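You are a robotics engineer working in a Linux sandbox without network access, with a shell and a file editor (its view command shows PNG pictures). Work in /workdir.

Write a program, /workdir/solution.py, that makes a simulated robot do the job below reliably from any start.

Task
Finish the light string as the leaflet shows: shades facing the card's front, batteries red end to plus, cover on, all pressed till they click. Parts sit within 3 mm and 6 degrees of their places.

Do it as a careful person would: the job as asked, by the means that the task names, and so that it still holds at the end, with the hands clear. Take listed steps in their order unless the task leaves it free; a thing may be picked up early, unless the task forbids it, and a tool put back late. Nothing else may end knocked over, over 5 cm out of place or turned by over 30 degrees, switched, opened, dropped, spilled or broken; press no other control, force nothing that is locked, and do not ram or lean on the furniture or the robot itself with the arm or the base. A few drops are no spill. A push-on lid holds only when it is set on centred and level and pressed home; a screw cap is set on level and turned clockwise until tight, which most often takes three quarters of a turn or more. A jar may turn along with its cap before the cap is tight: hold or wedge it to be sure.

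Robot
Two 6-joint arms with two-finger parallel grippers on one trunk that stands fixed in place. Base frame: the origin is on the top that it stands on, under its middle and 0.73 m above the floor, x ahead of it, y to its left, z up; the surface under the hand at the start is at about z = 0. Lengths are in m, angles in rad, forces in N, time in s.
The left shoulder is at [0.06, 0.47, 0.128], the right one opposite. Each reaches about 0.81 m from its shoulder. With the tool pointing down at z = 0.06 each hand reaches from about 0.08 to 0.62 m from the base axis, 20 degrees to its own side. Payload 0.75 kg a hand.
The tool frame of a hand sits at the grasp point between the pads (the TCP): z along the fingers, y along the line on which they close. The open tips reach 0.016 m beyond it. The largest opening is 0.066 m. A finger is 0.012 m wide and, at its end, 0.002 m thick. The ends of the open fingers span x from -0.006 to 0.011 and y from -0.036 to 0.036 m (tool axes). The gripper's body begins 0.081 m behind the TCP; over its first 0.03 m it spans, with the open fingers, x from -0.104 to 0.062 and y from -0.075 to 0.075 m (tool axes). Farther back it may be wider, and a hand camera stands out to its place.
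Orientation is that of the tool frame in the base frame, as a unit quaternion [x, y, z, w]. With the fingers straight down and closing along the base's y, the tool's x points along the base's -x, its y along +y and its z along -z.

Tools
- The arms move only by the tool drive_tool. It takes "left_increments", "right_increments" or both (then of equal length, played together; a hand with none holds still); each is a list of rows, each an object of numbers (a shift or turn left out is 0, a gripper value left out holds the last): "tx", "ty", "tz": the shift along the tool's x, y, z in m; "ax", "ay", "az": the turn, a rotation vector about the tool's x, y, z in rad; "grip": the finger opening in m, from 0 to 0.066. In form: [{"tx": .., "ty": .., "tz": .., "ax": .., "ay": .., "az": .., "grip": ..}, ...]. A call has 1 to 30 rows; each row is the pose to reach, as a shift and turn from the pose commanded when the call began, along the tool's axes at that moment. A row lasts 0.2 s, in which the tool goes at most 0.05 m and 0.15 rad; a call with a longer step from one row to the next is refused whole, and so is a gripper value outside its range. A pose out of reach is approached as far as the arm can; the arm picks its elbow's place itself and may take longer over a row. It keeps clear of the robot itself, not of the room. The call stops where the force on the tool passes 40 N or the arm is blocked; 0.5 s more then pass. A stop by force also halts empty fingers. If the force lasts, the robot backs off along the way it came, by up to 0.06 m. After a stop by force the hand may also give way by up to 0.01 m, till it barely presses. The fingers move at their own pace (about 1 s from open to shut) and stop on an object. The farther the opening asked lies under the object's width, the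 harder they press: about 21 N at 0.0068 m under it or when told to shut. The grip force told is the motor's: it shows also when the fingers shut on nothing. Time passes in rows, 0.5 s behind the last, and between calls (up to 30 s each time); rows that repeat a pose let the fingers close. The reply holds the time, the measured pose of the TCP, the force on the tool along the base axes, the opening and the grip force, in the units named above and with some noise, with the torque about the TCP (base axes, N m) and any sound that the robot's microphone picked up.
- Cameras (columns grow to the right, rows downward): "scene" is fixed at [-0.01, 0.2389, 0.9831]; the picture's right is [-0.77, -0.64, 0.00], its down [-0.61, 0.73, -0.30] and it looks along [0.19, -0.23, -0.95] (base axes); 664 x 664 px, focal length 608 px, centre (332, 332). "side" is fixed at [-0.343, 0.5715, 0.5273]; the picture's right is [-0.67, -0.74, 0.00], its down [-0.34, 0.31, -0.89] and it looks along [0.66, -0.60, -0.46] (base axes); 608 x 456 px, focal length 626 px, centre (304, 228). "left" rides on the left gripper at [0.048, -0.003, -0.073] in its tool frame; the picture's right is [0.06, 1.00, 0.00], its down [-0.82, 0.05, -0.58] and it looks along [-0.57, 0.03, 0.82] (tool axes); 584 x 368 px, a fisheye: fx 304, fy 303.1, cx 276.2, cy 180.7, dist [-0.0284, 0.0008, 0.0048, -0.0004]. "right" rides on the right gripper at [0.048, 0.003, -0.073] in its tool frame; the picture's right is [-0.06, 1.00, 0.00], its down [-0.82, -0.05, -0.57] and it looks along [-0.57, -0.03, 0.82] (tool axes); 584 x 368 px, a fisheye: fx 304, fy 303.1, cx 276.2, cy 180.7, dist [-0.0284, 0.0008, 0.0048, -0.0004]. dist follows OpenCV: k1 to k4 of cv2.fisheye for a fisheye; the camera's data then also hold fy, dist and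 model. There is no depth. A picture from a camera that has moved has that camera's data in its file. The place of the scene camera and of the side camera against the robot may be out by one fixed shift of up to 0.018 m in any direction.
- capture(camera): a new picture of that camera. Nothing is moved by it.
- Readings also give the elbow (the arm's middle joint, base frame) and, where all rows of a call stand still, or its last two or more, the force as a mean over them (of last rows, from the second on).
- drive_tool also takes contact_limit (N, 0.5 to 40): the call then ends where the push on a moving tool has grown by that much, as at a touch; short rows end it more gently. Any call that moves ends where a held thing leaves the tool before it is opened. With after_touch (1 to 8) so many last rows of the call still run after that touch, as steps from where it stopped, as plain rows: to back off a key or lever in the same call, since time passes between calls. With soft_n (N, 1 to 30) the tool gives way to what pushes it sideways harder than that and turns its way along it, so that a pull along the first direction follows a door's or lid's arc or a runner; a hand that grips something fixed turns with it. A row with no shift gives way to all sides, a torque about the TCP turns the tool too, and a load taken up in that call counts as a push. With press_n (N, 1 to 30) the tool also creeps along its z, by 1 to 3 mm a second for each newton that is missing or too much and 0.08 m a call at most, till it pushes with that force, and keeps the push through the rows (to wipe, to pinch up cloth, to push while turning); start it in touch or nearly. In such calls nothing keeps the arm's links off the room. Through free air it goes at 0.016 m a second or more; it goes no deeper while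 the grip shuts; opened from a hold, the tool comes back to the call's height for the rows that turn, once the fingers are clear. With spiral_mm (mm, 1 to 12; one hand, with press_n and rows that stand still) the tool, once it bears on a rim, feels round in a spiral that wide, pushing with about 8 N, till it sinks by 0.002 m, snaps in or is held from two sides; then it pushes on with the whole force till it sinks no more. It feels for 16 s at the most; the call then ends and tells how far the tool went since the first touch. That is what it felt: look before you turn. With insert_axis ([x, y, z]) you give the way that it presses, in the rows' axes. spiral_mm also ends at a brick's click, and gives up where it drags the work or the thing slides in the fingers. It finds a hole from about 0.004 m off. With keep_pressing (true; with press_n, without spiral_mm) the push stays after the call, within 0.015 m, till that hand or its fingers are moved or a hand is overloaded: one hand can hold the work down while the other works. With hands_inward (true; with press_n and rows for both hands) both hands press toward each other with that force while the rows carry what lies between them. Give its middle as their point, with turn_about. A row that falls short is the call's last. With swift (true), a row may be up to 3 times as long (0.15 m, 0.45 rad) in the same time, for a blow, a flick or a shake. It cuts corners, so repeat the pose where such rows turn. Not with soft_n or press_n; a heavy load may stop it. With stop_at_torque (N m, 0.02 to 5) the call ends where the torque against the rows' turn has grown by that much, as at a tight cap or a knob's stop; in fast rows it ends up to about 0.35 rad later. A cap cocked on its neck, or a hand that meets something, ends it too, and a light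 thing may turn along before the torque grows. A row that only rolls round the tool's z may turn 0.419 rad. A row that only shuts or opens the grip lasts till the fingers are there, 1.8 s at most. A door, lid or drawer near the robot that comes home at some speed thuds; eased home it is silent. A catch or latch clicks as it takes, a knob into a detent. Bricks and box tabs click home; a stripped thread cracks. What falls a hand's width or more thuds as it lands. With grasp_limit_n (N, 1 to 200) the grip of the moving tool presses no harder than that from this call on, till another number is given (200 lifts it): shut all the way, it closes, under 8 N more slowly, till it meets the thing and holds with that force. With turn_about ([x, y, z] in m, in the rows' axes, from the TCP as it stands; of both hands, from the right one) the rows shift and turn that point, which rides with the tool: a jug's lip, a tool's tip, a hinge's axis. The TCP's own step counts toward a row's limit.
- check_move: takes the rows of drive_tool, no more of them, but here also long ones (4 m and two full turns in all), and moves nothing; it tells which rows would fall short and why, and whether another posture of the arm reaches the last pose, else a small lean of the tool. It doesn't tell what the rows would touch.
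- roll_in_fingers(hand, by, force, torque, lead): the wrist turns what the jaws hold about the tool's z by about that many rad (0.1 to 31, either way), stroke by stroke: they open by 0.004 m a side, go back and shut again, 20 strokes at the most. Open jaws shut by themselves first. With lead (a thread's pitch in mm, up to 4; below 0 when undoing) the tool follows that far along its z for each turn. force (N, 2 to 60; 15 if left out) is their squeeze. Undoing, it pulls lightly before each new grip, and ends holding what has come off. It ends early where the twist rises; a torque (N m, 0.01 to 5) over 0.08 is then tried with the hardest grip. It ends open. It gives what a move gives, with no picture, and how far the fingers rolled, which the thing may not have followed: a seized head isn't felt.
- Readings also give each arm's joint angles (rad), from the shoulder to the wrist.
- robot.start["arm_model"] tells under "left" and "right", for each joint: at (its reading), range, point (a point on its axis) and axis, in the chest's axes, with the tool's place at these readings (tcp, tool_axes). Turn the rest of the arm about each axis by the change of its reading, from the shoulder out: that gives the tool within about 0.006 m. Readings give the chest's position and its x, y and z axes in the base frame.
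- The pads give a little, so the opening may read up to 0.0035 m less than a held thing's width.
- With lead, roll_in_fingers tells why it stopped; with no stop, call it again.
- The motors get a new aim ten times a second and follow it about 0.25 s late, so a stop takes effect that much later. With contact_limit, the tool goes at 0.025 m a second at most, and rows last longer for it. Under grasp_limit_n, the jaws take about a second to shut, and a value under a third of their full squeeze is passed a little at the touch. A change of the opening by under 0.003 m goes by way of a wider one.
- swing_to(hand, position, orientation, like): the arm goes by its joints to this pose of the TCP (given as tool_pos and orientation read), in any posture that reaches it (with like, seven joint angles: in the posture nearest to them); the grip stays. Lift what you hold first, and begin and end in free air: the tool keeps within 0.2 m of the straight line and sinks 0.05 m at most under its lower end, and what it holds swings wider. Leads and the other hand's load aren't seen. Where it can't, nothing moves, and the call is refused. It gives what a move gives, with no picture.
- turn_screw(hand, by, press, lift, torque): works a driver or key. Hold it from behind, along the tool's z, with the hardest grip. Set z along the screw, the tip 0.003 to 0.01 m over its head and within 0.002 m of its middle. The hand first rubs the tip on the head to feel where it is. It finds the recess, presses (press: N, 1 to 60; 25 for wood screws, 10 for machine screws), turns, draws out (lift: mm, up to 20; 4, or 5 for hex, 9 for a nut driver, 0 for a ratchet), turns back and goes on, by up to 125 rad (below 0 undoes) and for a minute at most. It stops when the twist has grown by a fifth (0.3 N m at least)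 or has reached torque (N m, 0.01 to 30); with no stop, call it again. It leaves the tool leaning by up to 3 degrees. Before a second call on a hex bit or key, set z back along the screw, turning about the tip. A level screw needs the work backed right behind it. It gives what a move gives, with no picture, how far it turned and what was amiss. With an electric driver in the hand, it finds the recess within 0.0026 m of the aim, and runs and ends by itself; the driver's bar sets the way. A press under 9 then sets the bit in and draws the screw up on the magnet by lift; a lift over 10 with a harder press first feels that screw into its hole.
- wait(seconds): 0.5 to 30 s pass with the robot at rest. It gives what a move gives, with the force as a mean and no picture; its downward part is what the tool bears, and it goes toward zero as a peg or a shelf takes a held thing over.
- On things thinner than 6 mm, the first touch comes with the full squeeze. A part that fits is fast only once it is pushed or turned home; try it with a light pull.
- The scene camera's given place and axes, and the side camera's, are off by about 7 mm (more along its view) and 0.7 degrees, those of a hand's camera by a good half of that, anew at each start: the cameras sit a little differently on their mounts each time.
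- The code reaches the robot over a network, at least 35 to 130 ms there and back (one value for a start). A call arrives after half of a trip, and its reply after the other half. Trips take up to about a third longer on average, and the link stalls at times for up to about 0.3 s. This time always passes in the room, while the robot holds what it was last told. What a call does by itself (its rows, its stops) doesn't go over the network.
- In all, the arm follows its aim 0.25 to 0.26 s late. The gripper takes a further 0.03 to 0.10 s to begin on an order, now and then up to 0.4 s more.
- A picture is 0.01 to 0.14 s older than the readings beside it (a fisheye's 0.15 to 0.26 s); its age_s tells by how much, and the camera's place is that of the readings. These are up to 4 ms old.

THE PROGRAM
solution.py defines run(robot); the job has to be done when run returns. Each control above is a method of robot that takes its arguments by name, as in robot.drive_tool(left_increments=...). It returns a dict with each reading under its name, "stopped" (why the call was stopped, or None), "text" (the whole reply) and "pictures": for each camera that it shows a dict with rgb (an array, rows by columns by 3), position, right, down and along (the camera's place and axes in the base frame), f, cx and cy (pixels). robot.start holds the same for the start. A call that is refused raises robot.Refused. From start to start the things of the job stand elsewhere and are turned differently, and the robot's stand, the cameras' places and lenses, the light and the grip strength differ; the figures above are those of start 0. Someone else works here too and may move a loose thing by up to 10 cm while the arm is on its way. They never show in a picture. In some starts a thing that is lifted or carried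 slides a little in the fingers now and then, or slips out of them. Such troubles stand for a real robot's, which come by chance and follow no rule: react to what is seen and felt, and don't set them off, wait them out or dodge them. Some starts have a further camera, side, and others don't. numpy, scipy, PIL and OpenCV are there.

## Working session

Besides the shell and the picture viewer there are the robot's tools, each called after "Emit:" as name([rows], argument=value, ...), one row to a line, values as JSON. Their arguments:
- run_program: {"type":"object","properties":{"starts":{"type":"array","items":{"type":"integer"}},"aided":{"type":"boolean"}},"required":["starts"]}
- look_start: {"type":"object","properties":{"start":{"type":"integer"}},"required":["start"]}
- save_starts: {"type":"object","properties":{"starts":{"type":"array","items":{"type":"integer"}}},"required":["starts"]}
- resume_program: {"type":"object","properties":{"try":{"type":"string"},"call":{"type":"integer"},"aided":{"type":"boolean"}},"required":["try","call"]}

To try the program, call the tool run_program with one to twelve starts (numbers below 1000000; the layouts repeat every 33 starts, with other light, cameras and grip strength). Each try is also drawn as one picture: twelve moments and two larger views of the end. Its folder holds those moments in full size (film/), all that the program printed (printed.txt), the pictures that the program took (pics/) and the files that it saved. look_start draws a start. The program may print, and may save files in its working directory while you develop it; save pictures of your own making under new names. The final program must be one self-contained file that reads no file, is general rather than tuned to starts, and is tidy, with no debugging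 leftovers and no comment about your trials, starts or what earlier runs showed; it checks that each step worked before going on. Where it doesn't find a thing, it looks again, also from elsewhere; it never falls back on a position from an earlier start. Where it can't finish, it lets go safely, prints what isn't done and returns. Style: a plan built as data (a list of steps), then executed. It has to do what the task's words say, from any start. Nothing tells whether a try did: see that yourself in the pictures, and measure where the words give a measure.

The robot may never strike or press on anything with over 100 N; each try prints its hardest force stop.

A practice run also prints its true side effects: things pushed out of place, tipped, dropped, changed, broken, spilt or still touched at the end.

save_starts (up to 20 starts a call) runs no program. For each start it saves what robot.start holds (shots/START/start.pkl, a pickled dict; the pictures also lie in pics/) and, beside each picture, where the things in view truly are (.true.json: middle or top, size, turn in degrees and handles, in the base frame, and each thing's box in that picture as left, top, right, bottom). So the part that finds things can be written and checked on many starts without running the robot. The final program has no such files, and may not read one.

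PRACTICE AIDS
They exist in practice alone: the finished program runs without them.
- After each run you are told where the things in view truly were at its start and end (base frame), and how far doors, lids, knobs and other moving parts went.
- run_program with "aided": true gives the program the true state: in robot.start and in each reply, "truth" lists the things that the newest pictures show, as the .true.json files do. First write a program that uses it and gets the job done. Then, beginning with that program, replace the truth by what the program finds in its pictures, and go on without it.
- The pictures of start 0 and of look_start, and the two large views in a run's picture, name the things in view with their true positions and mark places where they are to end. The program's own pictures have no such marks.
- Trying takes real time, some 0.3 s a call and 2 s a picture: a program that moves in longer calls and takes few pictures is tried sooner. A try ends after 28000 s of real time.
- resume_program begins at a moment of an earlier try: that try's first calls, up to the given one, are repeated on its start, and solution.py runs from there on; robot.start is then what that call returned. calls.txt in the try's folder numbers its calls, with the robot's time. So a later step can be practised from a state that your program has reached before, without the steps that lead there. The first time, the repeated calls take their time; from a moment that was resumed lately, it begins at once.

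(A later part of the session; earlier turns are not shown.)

```bash
cd /workdir && ls && wc -l src/*.py && cat build.sh
```

```text
build.sh
card0.py
core.py
exp
explore_lib.py
keep
pics
runs
shots
solution.py
src
start0
tmp
vis0.py
  104 src/a_geom.py
  145 src/b_view.py
   65 src/c_card.py
  298 src/d_arm.py
   82 src/dev.py
  291 src/e_parts.py
  186 src/f_room.py
  556 src/g_job.py
   53 src/h_plan.py
 1780 total
#!/bin/bash
cd /workdir; cat src/[a-z]_*.py > core.py
if [ -n "$1" ]; then cat core.py src/dev.py $1 > solution.py; else cp core.py solution.py; fi
python3 -c "import ast;ast.parse(open('/workdir/solution.py').read())"
```

```bash
cd /workdir && cat src/a_geom.py src/b_view.py src/c_card.py
```

```text
"""Assemble the light string: shades on their bulbs, batteries in the box, cover on top.

All places are kept in a world frame that is tied to the card and lies close to the base frame.
The hands' readings are corrected by what their cameras see of the card and of their own fingers.
"""
from contextlib import suppress
from copy import copy
from dataclasses import dataclass
from itertools import islice, product

import cv2
import numpy as np
from scipy.spatial.transform import Rotation

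UP = np.array([0.0, 0.0, 1.0])
DOWN = np.diag([-1.0, 1.0, -1.0])  # tool axes with the fingers down and the camera on the robot's side


class Trouble(Exception):
    """A step did not work out."""


# ---------------------------------------------------------------- geometry

def turn(vector):
    return cv2.Rodrigues(np.asarray(vector, float))[0]


def rotvec(matrix):
    return Rotation.from_matrix(matrix).as_rotvec()


def wrap(angle, period=2 * np.pi):
    return (angle + period / 2) % period - period / 2


def unit(v):
    return v / (np.linalg.norm(v, axis=-1, keepdims=True) + 1e-12)


def heading(v):
    return np.arctan2(v[1], v[0])


def flat(angle):
    """Level unit vectors with these headings."""
    return np.stack([np.cos(angle), np.sin(angle), np.zeros_like(angle)], -1)


def rectangle(half, step):
    """Points along the sides of a level rectangle, and their outward directions."""
    points, outward = [], []
    for axis, side in product((0, 1), (-1, 1)):
        for along in np.arange(step - half[1 - axis], half[1 - axis] - step / 2, step):
            outward.append(side * np.eye(3)[axis])
            points.append(half[axis] * outward[-1] + along * np.eye(3)[1 - axis])
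    return np.array(points), np.array(outward)


@dataclass
class Pose:
    R: np.ndarray
    p: np.ndarray

    def __matmul__(self, other):
        if isinstance(other, Pose):
            return Pose(self.R @ other.R, self.R @ other.p + self.p)
        return np.asarray(other) @ self.R.T + self.p

    def inv(self):
        return Pose(self.R.T, -self.R.T @ self.p)

    def shifted(self, by):
        return Pose(self.R, self.p + by)

    def spun(self, angle):
        """Turned about its own z."""
        return Pose(self.R @ turn(UP * angle), self.p)

    def nudged(self, x):
        """Turned by x[:3] about its own origin and shifted by x[3:], both in the outer frame's axes."""
        return Pose(turn(x[:3]) @ self.R, self.p + x[3:])

    def minus(self, other):
        return np.r_[rotvec(self.R @ other.R.T), self.p - other.p]

    @property
    def yaw(self):
        return heading(self.R[:, 1]) - np.pi / 2

    @property
    def tilt(self):
        return np.arccos(np.clip(self.R[2, 2], -1, 1))


def upright(p, yaw=0.0):
    return Pose(turn(UP * yaw), np.array(p, float))


def hanging(p, yaw=0.0, pitch=0.0, roll=0.0):
    """A tool pose with the fingers down; a positive pitch swings the wrist toward the camera's side."""
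    return Pose(turn(UP * yaw) @ DOWN @ turn([0, -pitch, 0]) @ turn([roll, 0, 0]), np.array(p, float))


# ---------------------------------------------------------------- pictures

class View:
    """A picture with its lens; pose is the camera's place, as given at first and then as corrected."""

    def __init__(self, picture):
        self.rgb = picture["rgb"].astype(np.float32)
        self.f = np.array([picture["f"], picture.get("fy", picture["f"])])
        self.c = np.array([picture["cx"], picture["cy"]])
        self.dist = np.array(picture["dist"]) if picture.get("model") == "fisheye" else None
        u, _, vt = np.linalg.svd(np.array([picture[k] for k in ("right", "down", "along")], float).T)
        self.given = self.pose = Pose(u @ vt, np.array(picture["position"], float))
        self.clear = np.ones(self.rgb.shape[:2], np.float32)  # 0 where something is in the way

    def bend(self, angle):
        a, k = angle * angle, self.dist
        return 1 + a * (k[0] + a * (k[1] + a * (k[2] + a * k[3])))

    def pixels(self, points, pose=None):
        pose = pose or self.pose
        x = (np.asarray(points) - pose.p) @ pose.R
        if self.dist is None:
            return x[..., :2] / np.maximum(x[..., 2:], 1e-3) * self.f + self.c
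        r = np.hypot(x[..., 0], x[..., 1]) + 1e-12
        angle = np.minimum(np.arctan2(r, x[..., 2]), 1.7)
        return x[..., :2] * (angle * self.bend(angle) / r)[..., None] * self.f + self.c

    def rays(self, pixels):
        m = (np.asarray(pixels, float) - self.c) / self.f
        if self.dist is None:
            return unit(np.concatenate([m, np.ones_like(m[..., :1])], -1)) @ self.pose.R.T
        angle = bent = np.linalg.norm(m, axis=-1, keepdims=True) + 1e-12
        for _ in range(5):
            angle = bent / self.bend(angle)
        return np.concatenate([m * np.sin(angle) / bent, np.cos(angle)], -1) @ self.pose.R.T

    def on_level(self, pixels, z):
        d = self.rays(pixels)
        return self.pose.p + d * (z - self.pose.p[2]) / np.minimum(d[..., 2:], -1e-3)

    def sample(self, pixels, image=None):
        at = np.asarray(pixels, np.float32)
        grid = at.reshape(at.shape[0], -1, 2)
        out = cv2.remap(self.rgb if image is None else image, grid[..., 0], grid[..., 1], cv2.INTER_LINEAR)
        return out.reshape(at.shape[:-1] + out.shape[2:])

    def shows(self, pixels):
        return self.sample(pixels, self.clear) > 0.99

    def hide(self, points):
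        """Marks what lies behind a convex thing with these points as not shown."""
        hull = cv2.convexHull(self.pixels(points).clip(-3000, 3000).round().astype(np.int32))
        cv2.fillConvexPoly(self.clear, hull, 0)
        cv2.polylines(self.clear, [hull], True, 0, 3)

    def from_above(self, middle, half, cell):
        """A level square around a point as seen from straight above: its points, their colours, and which are seen."""
        ticks = np.arange(-round(half / cell), round(half / cell) + 1) * cell
        points = np.stack(np.meshgrid(ticks, ticks, [0.0], indexing="ij"), -1)[:, :, 0] + middle
        at = self.pixels(points)
        return points, self.sample(at, cv2.GaussianBlur(self.rgb, (0, 0), 0.8)), self.shows(at)

    def normals(self, points, tangents, outward, pose=None):
        """Pixels of edge points, and the edges' unit normals in the picture on the outward side."""
        u = self.pixels(points, pose)
        t = self.pixels(points + 1e-4 * tangents, pose) - u
        n = unit(np.stack([t[:, 1], -t[:, 0]], 1))
        side = (n * (self.pixels(points + 1e-4 * outward, pose) - u)).sum(1, keepdims=True)
        return u, np.where(side < 0, -n, n)

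    def edges(self, u, n, reach, level, least, inside=None, outside=None):
        """Seeks along each normal for a fall of level(colour) between the colours inside and outside.

        Returns the places found and their weights, which are 0 where there is no such edge.
        """
        s = np.arange(-reach - 2.5, reach + 2.6, 0.5)
        at = u[:, None] + s[None, :, None] * n[:, None]
        colour = self.sample(at)
        v = level(colour)
        fall = np.zeros(v.shape[:2], np.float32)
        step = v[:, :-4] - v[:, 4:]
        fall[:, 2:-2] = step if step.ndim == 2 else np.linalg.norm(step, axis=-1)
        clear = self.shows(at)
        ok = np.zeros(fall.shape, bool)
        ok[:, 5:-5] = clear[:, :-10] & clear[:, 10:] & (fall[:, 5:-5] >= np.maximum(fall[:, 4:-6], fall[:, 6:-4]))
        if inside:
            ok[:, 5:-5] &= inside(colour)[:, 1:-9]
        if outside:
            ok[:, 5:-5] &= outside(colour)[:, 10:]
        score = np.where(ok & (fall > least), np.minimum(fall, 4 * least) + 0.01 * fall, 0)
        j = (score * np.exp(-0.5 * (s / reach) ** 2)).argmax(1).clip(3, len(s) - 4)
        i = np.arange(len(j))
        near = np.arange(-3, 4)
        w = (fall[i[:, None], j[:, None] + near] - 0.5 * fall[i, j][:, None]).clip(0)
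        offset = s[j] + 0.5 * (w @ near) / (w.sum(1) + 1e-9)
        return u + n * offset[:, None], (score[i, j] > 0).astype(float)


def refine(pose, residuals, prior, sigma, scale, rounds=5):
    """Robust Gauss-Newton on a pose; prior and sigma hold it where the residuals (pixels, about scale) say little.

    Returns the pose, the residuals there, and the information matrix of the residuals alone.
    """
    hold = scale / np.asarray(sigma, float)
    for _ in range(rounds):
        e = residuals(pose)
        J = np.stack([(residuals(pose.nudged(d)) - e) / 1e-5 for d in 1e-5 * np.eye(6)], 1)
        w = 1 / (1 + (e / scale) ** 2)
        info = J.T @ (J * w[:, None])
        pose = pose.nudged(-np.linalg.solve(info + np.diag(hold ** 2), J.T @ (w * e) + hold ** 2 * pose.minus(prior)))
    return pose, residuals(pose), info


def brightness(c):
    return c.max(-1)


def tint(c):
    """Colours recast so that a change of hue counts for more than one of light."""
    return c @ np.array([[0.33, 1.0, 0.0], [0.33, -1.0, -1.5], [0.33, 0.0, 1.5]], np.float32)


def colour_test(red, blue, light):
    """A test for colours whose red/green and blue/green ratios and brightness lie in these ranges."""
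    def test(c):
        g = c[..., 1] + 1
        values = ((c[..., 0] + 1) / g, (c[..., 2] + 1) / g, brightness(c))
        return np.all([(v > low) & (v < high) for v, (low, high) in zip(values, (red, blue, light))], 0)
    return test


def unless(test):
    return lambda c: ~test(c)


is_navy = colour_test((0.9, 1.45), (0.97, 1.42), (15, 135))
is_orange = colour_test((1.55, 9), (0, 0.85), (40, 256))
is_white = colour_test((0.87, 1.35), (0.72, 1.08), (50, 256))
is_purple = colour_test((1.15, 2.2), (1.32, 3), (18, 256))
is_lime = colour_test((0.7, 1.02), (0.2, 0.75), (55, 256))
is_green = colour_test((0.3, 0.93), (0.3, 1.0), (12, 125))
is_blue = colour_test((0.2, 0.93), (1.17, 3), (22, 256))
is_red = colour_test((2.4, 20), (0.45, 1.5), (25, 256))


# ---------------------------------------------------------------- the card

CARD_TOP = 0.012
CARD_FIELD = np.array([0.057, 0.187])  # half sizes of the dark field inside the orange border
RING_RADIUS = 0.017
BULBS = np.array([[-0.022 * (-1) ** k, 0.160 - 0.046 * k, 0.0] for k in range(6)])  # x runs from the front back
BOX = np.array([0.0, -0.1385, 0.0])
PRINT_COLOURS = (is_orange, is_white, is_purple, is_red)


def card_edges():
    """Points on the rims of the rings, the border and the plus label: normals toward the dark field, colour numbers."""
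    round_ = flat(np.arange(48) * np.pi / 24)
    parts = [(bulb + RING_RADIUS * round_, round_, k % 3) for k, bulb in enumerate(BULBS)]
    for middle, half, sense, colour in ((0.0, CARD_FIELD, -1, 0), (-0.178, (0.0242, 0.006), 1, 3)):
        points, outward = rectangle(half, 0.003)
        parts.append((points + [0, middle, 0], sense * outward, colour))
    points, outward = (np.vstack([part[i] for part in parts]) for i in (0, 1))
    return points, np.cross(UP, outward), outward, np.concatenate([[k] * len(p) for p, _, k in parts])


CARD_EDGES = card_edges()


def match_card(view, card, span, yaws, scales=(1.0,), cell=0.003):
    """The card near a guess, from a match of its colours seen from above. Returns its pose and its apparent scale."""
    points, colour, seen = view.from_above(card.p, 0.21 + span, cell)
    dark = is_navy(colour)
    layers = np.dstack([test(colour) & seen & ~dark for test in PRINT_COLOURS[:3]] + [dark & seen]).astype(np.float32)
    margin = round(span / cell)
    square = points[margin:-margin, margin:-margin] - card.p
    best = (0.0, card, 1.0)
    for yaw in card.yaw + np.asarray(yaws):
        for scale in scales:
            x = square @ turn(UP * yaw) / scale
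            inner = (abs(x[..., :2]) < CARD_FIELD).all(-1)
            rim = (abs(x[..., :2]) < CARD_FIELD + 0.012).all(-1) & ~inner
            pattern = inner[..., None] * [-0.3, -0.3, -0.3, 0.1] + rim[..., None] * [0, 0, 0, -0.5]
            for k, bulb in enumerate(BULBS):
                d = np.linalg.norm(x - bulb, axis=-1)
                pattern[d < RING_RADIUS] = [0, 0, 0, -0.5]
                pattern[(d < RING_RADIUS) & (d > 0.010), k % 3] = 1
            response = cv2.matchTemplate(layers, pattern.astype(np.float32), cv2.TM_CCORR)
            _, score, _, (j, i) = cv2.minMaxLoc(response / scale ** 2)
            if score > best[0]:
                best = (score, upright(card.p + [(i - margin) * cell, (j - margin) * cell, 0], yaw), scale)
    return best[1:]


def track_card(view, card, sigma, reaches):
    """Fits the camera's pose to the card's edges. Returns it with the count of edge points and their information."""
    points, tangents, outward, colours = CARD_EDGES
    points, tangents, outward = card @ points, tangents @ card.R.T, outward @ card.R.T
    rows = np.arange(len(points))
    pose = view.pose
    for reach in reaches:
        u, n = view.normals(points, tangents, outward, pose)
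        found, w = view.edges(u, n, reach, brightness, 9, outside=is_navy,
                              inside=lambda c: np.stack([test(c) for test in PRINT_COLOURS])[colours, rows])
        seen = (w > 0) & view.shows(u - 2 * n)
        pose, e, info = refine(pose, lambda at: ((view.pixels(points[seen], at) - found[seen]) * n[seen]).sum(1),
                               view.pose, sigma, reach / 5, 3)
    return pose, int((abs(e) < 0.7).sum()), info
```

```bash
cd /workdir && cat src/d_arm.py
```

```text
# ---------------------------------------------------------------- the arms

JOINTS = [0, 1, 3, 4, 5, 6]
PLAY = np.array([4.0, 1.3, 7.5, 2.4, 1.3, 3.8]) * 1e-3  # rad by which a joint's friction holds it behind its aim
PLAY_PER_REACH = np.array([0, 0.023, 0, 0, 0, 0])  # and more of that for each metre from the shoulder
ERROR_SIZES = np.array([0.008, 0.008, 0.008, 0.025, 0.025, 0.04]  # the joints' zeros
                       + [0.006] * 2  # sag of shoulder and elbow
                       + [0.006, 0.006, 0.02] + [0.02, 0.02, 0.006]  # turn and shift of the arm's foot
                       + [0.008] * 2 + [0.0015] * 2)  # tilt and shift of the fingers on the wrist
OPEN = 0.066
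TOUCH = 4.5  # N
PAD_X, TIP_Z = 0.0032, 0.0168  # the middle of the fingertips in the tool frame
FINGER_TIP = np.array([[0.0081, 0.0, TIP_Z], [-0.0016, 0.0, TIP_Z], [0.0081, 0.0021, TIP_Z]])
FINGER_EDGES = (  # start, direction, outward side, stretch and count for the outline's straight edges
    (FINGER_TIP[0], [-1, 0, 0], [0, 0, 1], (0.0012, 0.0085), 6),
    (FINGER_TIP[1], [-0.168, 0, -1], [-1, 0, 0], (0.002, 0.045), 14),
    (FINGER_TIP[2], [0.238, 0.305, -1], [0, 1, 0.3], (0.002, 0.020), 14))


def finger_edges(width):
    points, tangents, outward = [], [], []
    for mirror in ([1, -1, 1], [1, 1, 1]):
        for start, way, out, stretch, count in FINGER_EDGES:
            points.append((start + [0, width / 2, 0] + np.linspace(*stretch, count)[:, None] * way) * mirror)
            tangents.append(np.tile(np.multiply(way, mirror), (count, 1)))
            outward.append(np.tile(np.multiply(out, mirror), (count, 1)))
    return np.vstack(points), np.vstack(tangents), np.vstack(outward)


class Arm:
    """One arm: its kinematics, its aim, and the estimate of where it truly is for what it reads."""

    def __init__(self, robot, name):
        self.robot, self.name = robot, name
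        self.model = robot.start["arm_model"][name]
        self.chest = np.array(robot.start["chest position"])
        self.shoulder = self.chest + self.model["point"][1]
        self.sense = self.model["axis"][0][2]
        self.limits = np.array(self.model["range"])[JOINTS]
        self.note(robot.start)
        self.aim, self.bias = self.q.copy(), np.zeros(6)
        self.lens = self.nominal = self.read.inv() @ View(robot.start["pictures"][name]).given
        self.errors, self.sightings = np.zeros(len(ERROR_SIZES)), []
        self.load = None  # the part in the fingers, with its pose in the tool frame

    # kinematics of the readings

    def chain(self, q):
        """The tool's pose for these joint readings, and the joints' axes and places."""
        moved, axes, places = Pose(np.eye(3), self.chest), [], []
        for j, angle in zip(JOINTS, q):
            axis, point = unit(np.array(self.model["axis"][j])), np.array(self.model["point"][j])
            axes.append(moved.R @ axis)
            places.append(moved @ point)
            R = turn(axis * (angle - self.model["at"][j]))
            moved = moved @ Pose(R, point - R @ point)
        u, _, vt = np.linalg.svd(np.array(self.model["tool_axes"]).T)
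        return moved @ Pose(u @ vt, np.array(self.model["tcp"])), np.array(axes), np.array(places)

    def jacobian(self, q):
        pose, axes, places = self.chain(q)
        return pose, np.vstack([axes.T, np.cross(axes, pose.p - places).T])

    def solve(self, pose, q=None):
        """Joint readings for a read pose with the elbow up, or None if it is out of reach."""
        if q is None:
            bearing = heading(pose.p - self.shoulder)
            q = np.array([self.sense * bearing, 0.0, 1.6, 0.0, 1.5, self.sense * wrap(bearing - pose.yaw)])
        for _ in range(30):
            now, J = self.jacobian(q)
            miss = pose.minus(now)
            if abs(miss).max() < 1e-6:
                return q
            step = np.linalg.solve(J.T @ J + 1e-6 * np.eye(6), J.T @ miss)
            q = q + step / max(1, abs(step).max() / 0.4)
        return None

    def note(self, reply):
        self.reply = reply
        self.read = Pose(Rotation.from_quat(reply[self.name + "_orientation"]).as_matrix(),
                         np.array(reply[self.name + "_tool_pos"]))
        rough = np.array(reply[self.name + "_joint angles"])[JOINTS]
        exact = self.solve(self.read, rough)
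        self.q = rough if exact is None else exact
        self.width = reply[self.name + "_gripper_width"]
        self.force = np.array(reply[self.name + "_force"])

    # from readings to the truth

    def error_terms(self, q):
        """The true tool's turn and shift for each unit of the errors listed in ERROR_SIZES."""
        pose, J = self.jacobian(q)
        sag = J[:, 1:3] * J[5, 1:3] / 0.3
        base = np.eye(6)
        base[3:, :3] = np.cross(np.eye(3), pose.p - self.shoulder).T
        return np.hstack([J, sag, base, np.kron(np.eye(2), pose.R[:, :2])])

    def true(self, read=None, q=None):
        read, q = (self.read, self.q) if read is None else (read, q)
        return read.nudged(self.error_terms(q) @ self.errors)

    @property
    def foot(self):
        """Where the arm stands on the table."""
        return (self.shoulder + self.errors[11:14]) * [1, 1, 0]

    def joints_for(self, pose):
        """The joint readings at which the tool truly is at this pose, or None."""
        q = self.solve(pose)
        for _ in range(2):
            if q is not None:
                off = self.error_terms(q) @ self.errors
                q = self.solve(Pose(turn(-off[:3]) @ pose.R, pose.p - off[3:]), q)
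        inside = q is not None and (q > self.limits[:, 0] + 0.03).all() and (q < self.limits[:, 1] - 0.03).all()
        return q if inside else None

    def learn(self, read, q, seen, info):
        """Takes in that the tool was seen at one pose while it read another; nearby sightings count most."""
        self.sightings.append((q, self.error_terms(q), seen.minus(read), np.linalg.inv(info + np.eye(6))))
        normal, right = np.diag(1 / ERROR_SIZES ** 2), np.zeros(len(ERROR_SIZES))
        for age, (then, terms, off, spread) in enumerate(reversed(self.sightings)):
            scatter = np.array([0.003] * 3 + [0.0007] * 3) * (0.3 + min(2 * np.linalg.norm(then - q), 1) + 0.1 * age)
            weight = np.linalg.inv(spread + np.diag(scatter ** 2))
            normal += terms.T @ weight @ terms
            right += terms.T @ weight @ off
        self.errors = np.linalg.solve(normal, right)

    def find_fingers(self, view):
        """Finds the camera's true place on the hand from the outline of the open fingers."""
        view.clear[:] = 1
        points, tangents, outward = finger_edges(self.width)
        _, n = view.normals(points, tangents, outward, self.nominal)
        shifts = np.stack(np.meshgrid(*[np.arange(-0.014, 0.0141, 0.001)] * 3), -1).reshape(-1, 3)
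        u = view.pixels(points - shifts[:, None], self.nominal)
        shade = cv2.GaussianBlur(np.log(brightness(view.rgb) + 15), (0, 0), 1.2)
        contrast = (view.sample(u + 2.5 * n, shade) - view.sample(u - 2.5 * n, shade)).clip(-0.3, 0.7).mean(1)
        lens = self.nominal.shifted(shifts[contrast.argmax()])
        for reach in (5, 3, 2):
            u, n = view.normals(points, tangents, outward, lens)
            found, w = view.edges(u, n, reach, lambda c: -brightness(c), 15)
            lens, e, _ = refine(lens, lambda at: w * ((view.pixels(points, at) - found) * n).sum(1),
                                self.nominal, [0.003] * 3 + [0.01] * 3, reach / 4)
        if (w * (abs(e) < 0.7)).mean() < 0.75:
            return False
        self.lens = lens
        return True

    def finger_mask(self, view):
        """1 where the picture is clear of the fingers."""
        mask = np.ones(view.rgb.shape[:2], np.uint8)
        s = np.linspace(0, 1, 12)[:, None]
        outline = np.array([FINGER_TIP[1] + [-0.0126, 0, -0.075], FINGER_TIP[1], FINGER_TIP[0], FINGER_TIP[2],
                            FINGER_TIP[2] + [0.0095, 0.0122, -0.04], [0.02, 0.06, -0.03], [-0.03, 0.06, -0.07]])
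        outline = np.vstack([a + s * (b - a) for a, b in zip(outline, np.roll(outline, -1, 0))])
        for mirror in ([1, -1, 1], [1, 1, 1]):
            u = view.pixels((outline + [0, self.width / 2, 0]) * mirror, self.lens)
            cv2.fillPoly(mask, [u.round().astype(np.int32)], 0)
        return cv2.erode(mask, np.ones((3, 3), np.uint8)).astype(np.float32)

    def look(self):
        view = View(self.robot.capture(camera=self.name)["pictures"][self.name])
        view.clear = self.finger_mask(view)
        view.read = view.given @ self.nominal.inv()
        q = self.solve(view.read, self.q)
        view.q = self.q if q is None else q
        view.pose = self.true(view.read, view.q) @ self.lens
        return view

    # motion

    def rows(self, poses, grip=None):
        """Rows that lead through these read poses."""
        back, rows, turned = self.chain(self.aim)[0].inv(), [], np.zeros(3)
        for pose in poses:
            step = back @ pose
            short = rotvec(step.R)
            turned = min(short, short - 2 * np.pi * unit(short), key=lambda v: np.linalg.norm(v - turned))
            rows.append(dict(zip(("tx", "ty", "tz", "ax", "ay", "az"), map(float, np.r_[step.p, turned]))))
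            if grip is not None:
                rows[-1]["grip"] = float(grip)
        return rows

    def permits(self, path):
        """Whether the robot finds the way through these joint readings in reach, and clear of itself."""
        rows = self.rows([self.chain(q + self.bias)[0] for q in path])
        return "fall short" not in self.robot.check_move(**{self.name + "_increments": rows})["text"]

    def drive(self, aims, grip=None, touching=False):
        """Plays joint aims, one a row, and comes to rest; learns in free air how far the joints sag."""
        before = self.q
        rows = self.rows([self.chain(aim)[0] for aim in aims], grip)
        reply = self.robot.drive_tool(**{self.name + "_increments": rows + 2 * rows[-1:]})
        self.note(reply)
        moved = self.q - before
        if reply["stopped"] or "out of reach" in reply["text"]:
            self.aim, self.bias = self.q.copy(), np.zeros(6)
            raise Trouble(f"the {self.name} hand was stopped: {reply['stopped'] or 'out of reach'}")
        self.aim = np.array(aims[-1])
        if not touching:
            lag, play = self.aim - self.q, self.play(self.q)
            self.bias = np.where(abs(moved) > 0.004, lag - play * np.sign(moved),
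                                 np.clip(self.bias, lag - 1.5 * play, lag + 1.5 * play))

    def play(self, q):
        return PLAY + PLAY_PER_REACH * np.linalg.norm((self.chain(q)[0].p - self.shoulder)[:2])

    def lead(self, q, start=None):
        """The aim that brings the joints to rest at q, past their friction."""
        way = q - (self.q if start is None else start)
        return q + self.bias + self.play(q) * np.clip(way / 0.001, -1, 1)

    def path(self, start, goal, pace=0.035):
        """Joint readings along a straight line of the tool, which turns the way its wrist allows; or None."""
        a, b = self.chain(start)[0], self.chain(goal)[0]
        swing = self.sense * ((goal[0] - goal[5]) - (start[0] - start[5]))
        tilt = rotvec(turn(-UP * swing) @ b.R @ a.R.T)
        count = int(np.ceil(max(np.linalg.norm(b.p - a.p) / pace, (abs(swing) + np.linalg.norm(tilt)) / 0.125, 1)))
        path = [start]
        for s in np.arange(1, count + 1) / count:
            q = self.solve(Pose(turn(UP * swing * s) @ turn(tilt * s) @ a.R, a.p + s * (b.p - a.p)), path[-1])
            if q is None or (q < self.limits[:, 0]).any() or (q > self.limits[:, 1]).any():
                return None
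            path.append(q)
        return path if abs(path[-1] - goal).max() < 0.1 else None

    def follow(self, path, grip=None, touching=False):
        for first in range(0, len(path) - 1, 24):
            part = path[first:first + 25]
            self.drive([self.lead(b, a) for a, b in zip(part, part[1:])], grip, touching)

    def go(self, pose, grip=None, pace=0.025, tolerance=None, touching=False):
        """Moves the true tool straight to a pose; with a tolerance (m), corrects until it rests that near."""
        goal = self.joints_for(pose)
        path = None if goal is None else self.path(self.q, goal, pace)
        if path is None:
            raise Trouble(f"the {self.name} hand does not reach {np.round(pose.p, 3)}")
        self.follow(path, grip, touching)
        if tolerance:
            self.settle(goal, tolerance)

    def tip_jacobian(self):
        J = self.jacobian(self.q)[1]
        J[3:] += np.cross(J[:3].T, self.read.R[:, 2] * TIP_Z).T
        return J

    def settle(self, goal, tolerance, tries=6):
        """Corrects the fingertips' place, leaving stiff joints alone where the wrist can make up for them."""
        weights = np.array([0.04, 0.04, 0.06, 1, 1, 0.4]) / tolerance
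        for _ in range(tries):
            A = self.tip_jacobian() * weights[:, None]
            miss = A @ (goal - self.q)
            if np.linalg.norm(miss) < 1:
                break
            for free in ([4], [3, 4], [3, 4, 5], [0, 3, 4, 5], [0, 1, 3, 4, 5], [0, 2, 3, 4, 5], range(6)):
                step = np.zeros(6)
                step[free] = np.linalg.lstsq(A[:, free], miss, rcond=None)[0]
                if np.linalg.norm(A @ step - miss) < 0.7:
                    break
            self.drive([np.where(step != 0, self.lead(self.q + step), self.aim)])

    def lower(self, goal, force, light=None, step=0.002, beyond=0.035):
        """Steps down toward a pose, held in line by the wrist, until a snap is heard or the push reaches the force.

        Higher above the goal than light (m), a mere touch ends it. Returns whether it snapped, and the height left.
        """
        top = self.true().p[2] - goal.p[2]
        origin, start, rest = self.joints_for(goal.shifted(UP * top)), self.q, self.aim
        trim, free, left = np.zeros(6), None, top
        for count, height in enumerate(np.arange(top - step, -beyond, -step)):
            way = self.joints_for(goal.shifted(UP * height)) - origin
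            aim = np.where([0, 1, 1, 0, 1, 0], self.lead(start + way, start + way - 1e3 * way), rest + way)
            self.drive([aim + trim], touching=True)
            miss = goal @ [0, 0, TIP_Z] - self.true() @ [0, 0, TIP_Z]
            left = -miss[2]
            if count == 1:
                free = self.force[2]
            push = 0 if free is None else self.force[2] - free
            if self.snaps():
                return True, left
            if push > (TOUCH if light is not None and left > light else force):
                break
            if push < TOUCH and (light is None or left > light + 0.003) and np.linalg.norm(miss[:2]) > 0.0004:
                trim[3:5] += 0.7 * np.linalg.solve(self.tip_jacobian()[3:5, 3:5], miss[:2])
                trim = trim.clip(-0.015, 0.015)
        return False, left

    def snaps(self):
        return sum(line.count("snap") + line.count("click") for line in self.reply["text"].splitlines()
                   if line.startswith("heard"))

    def ease(self):
        """Stops pushing, without moving."""
        self.drive([self.q + self.bias], touching=True)

    def grip(self, width):
        self.drive([self.aim], width, touching=True)
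```

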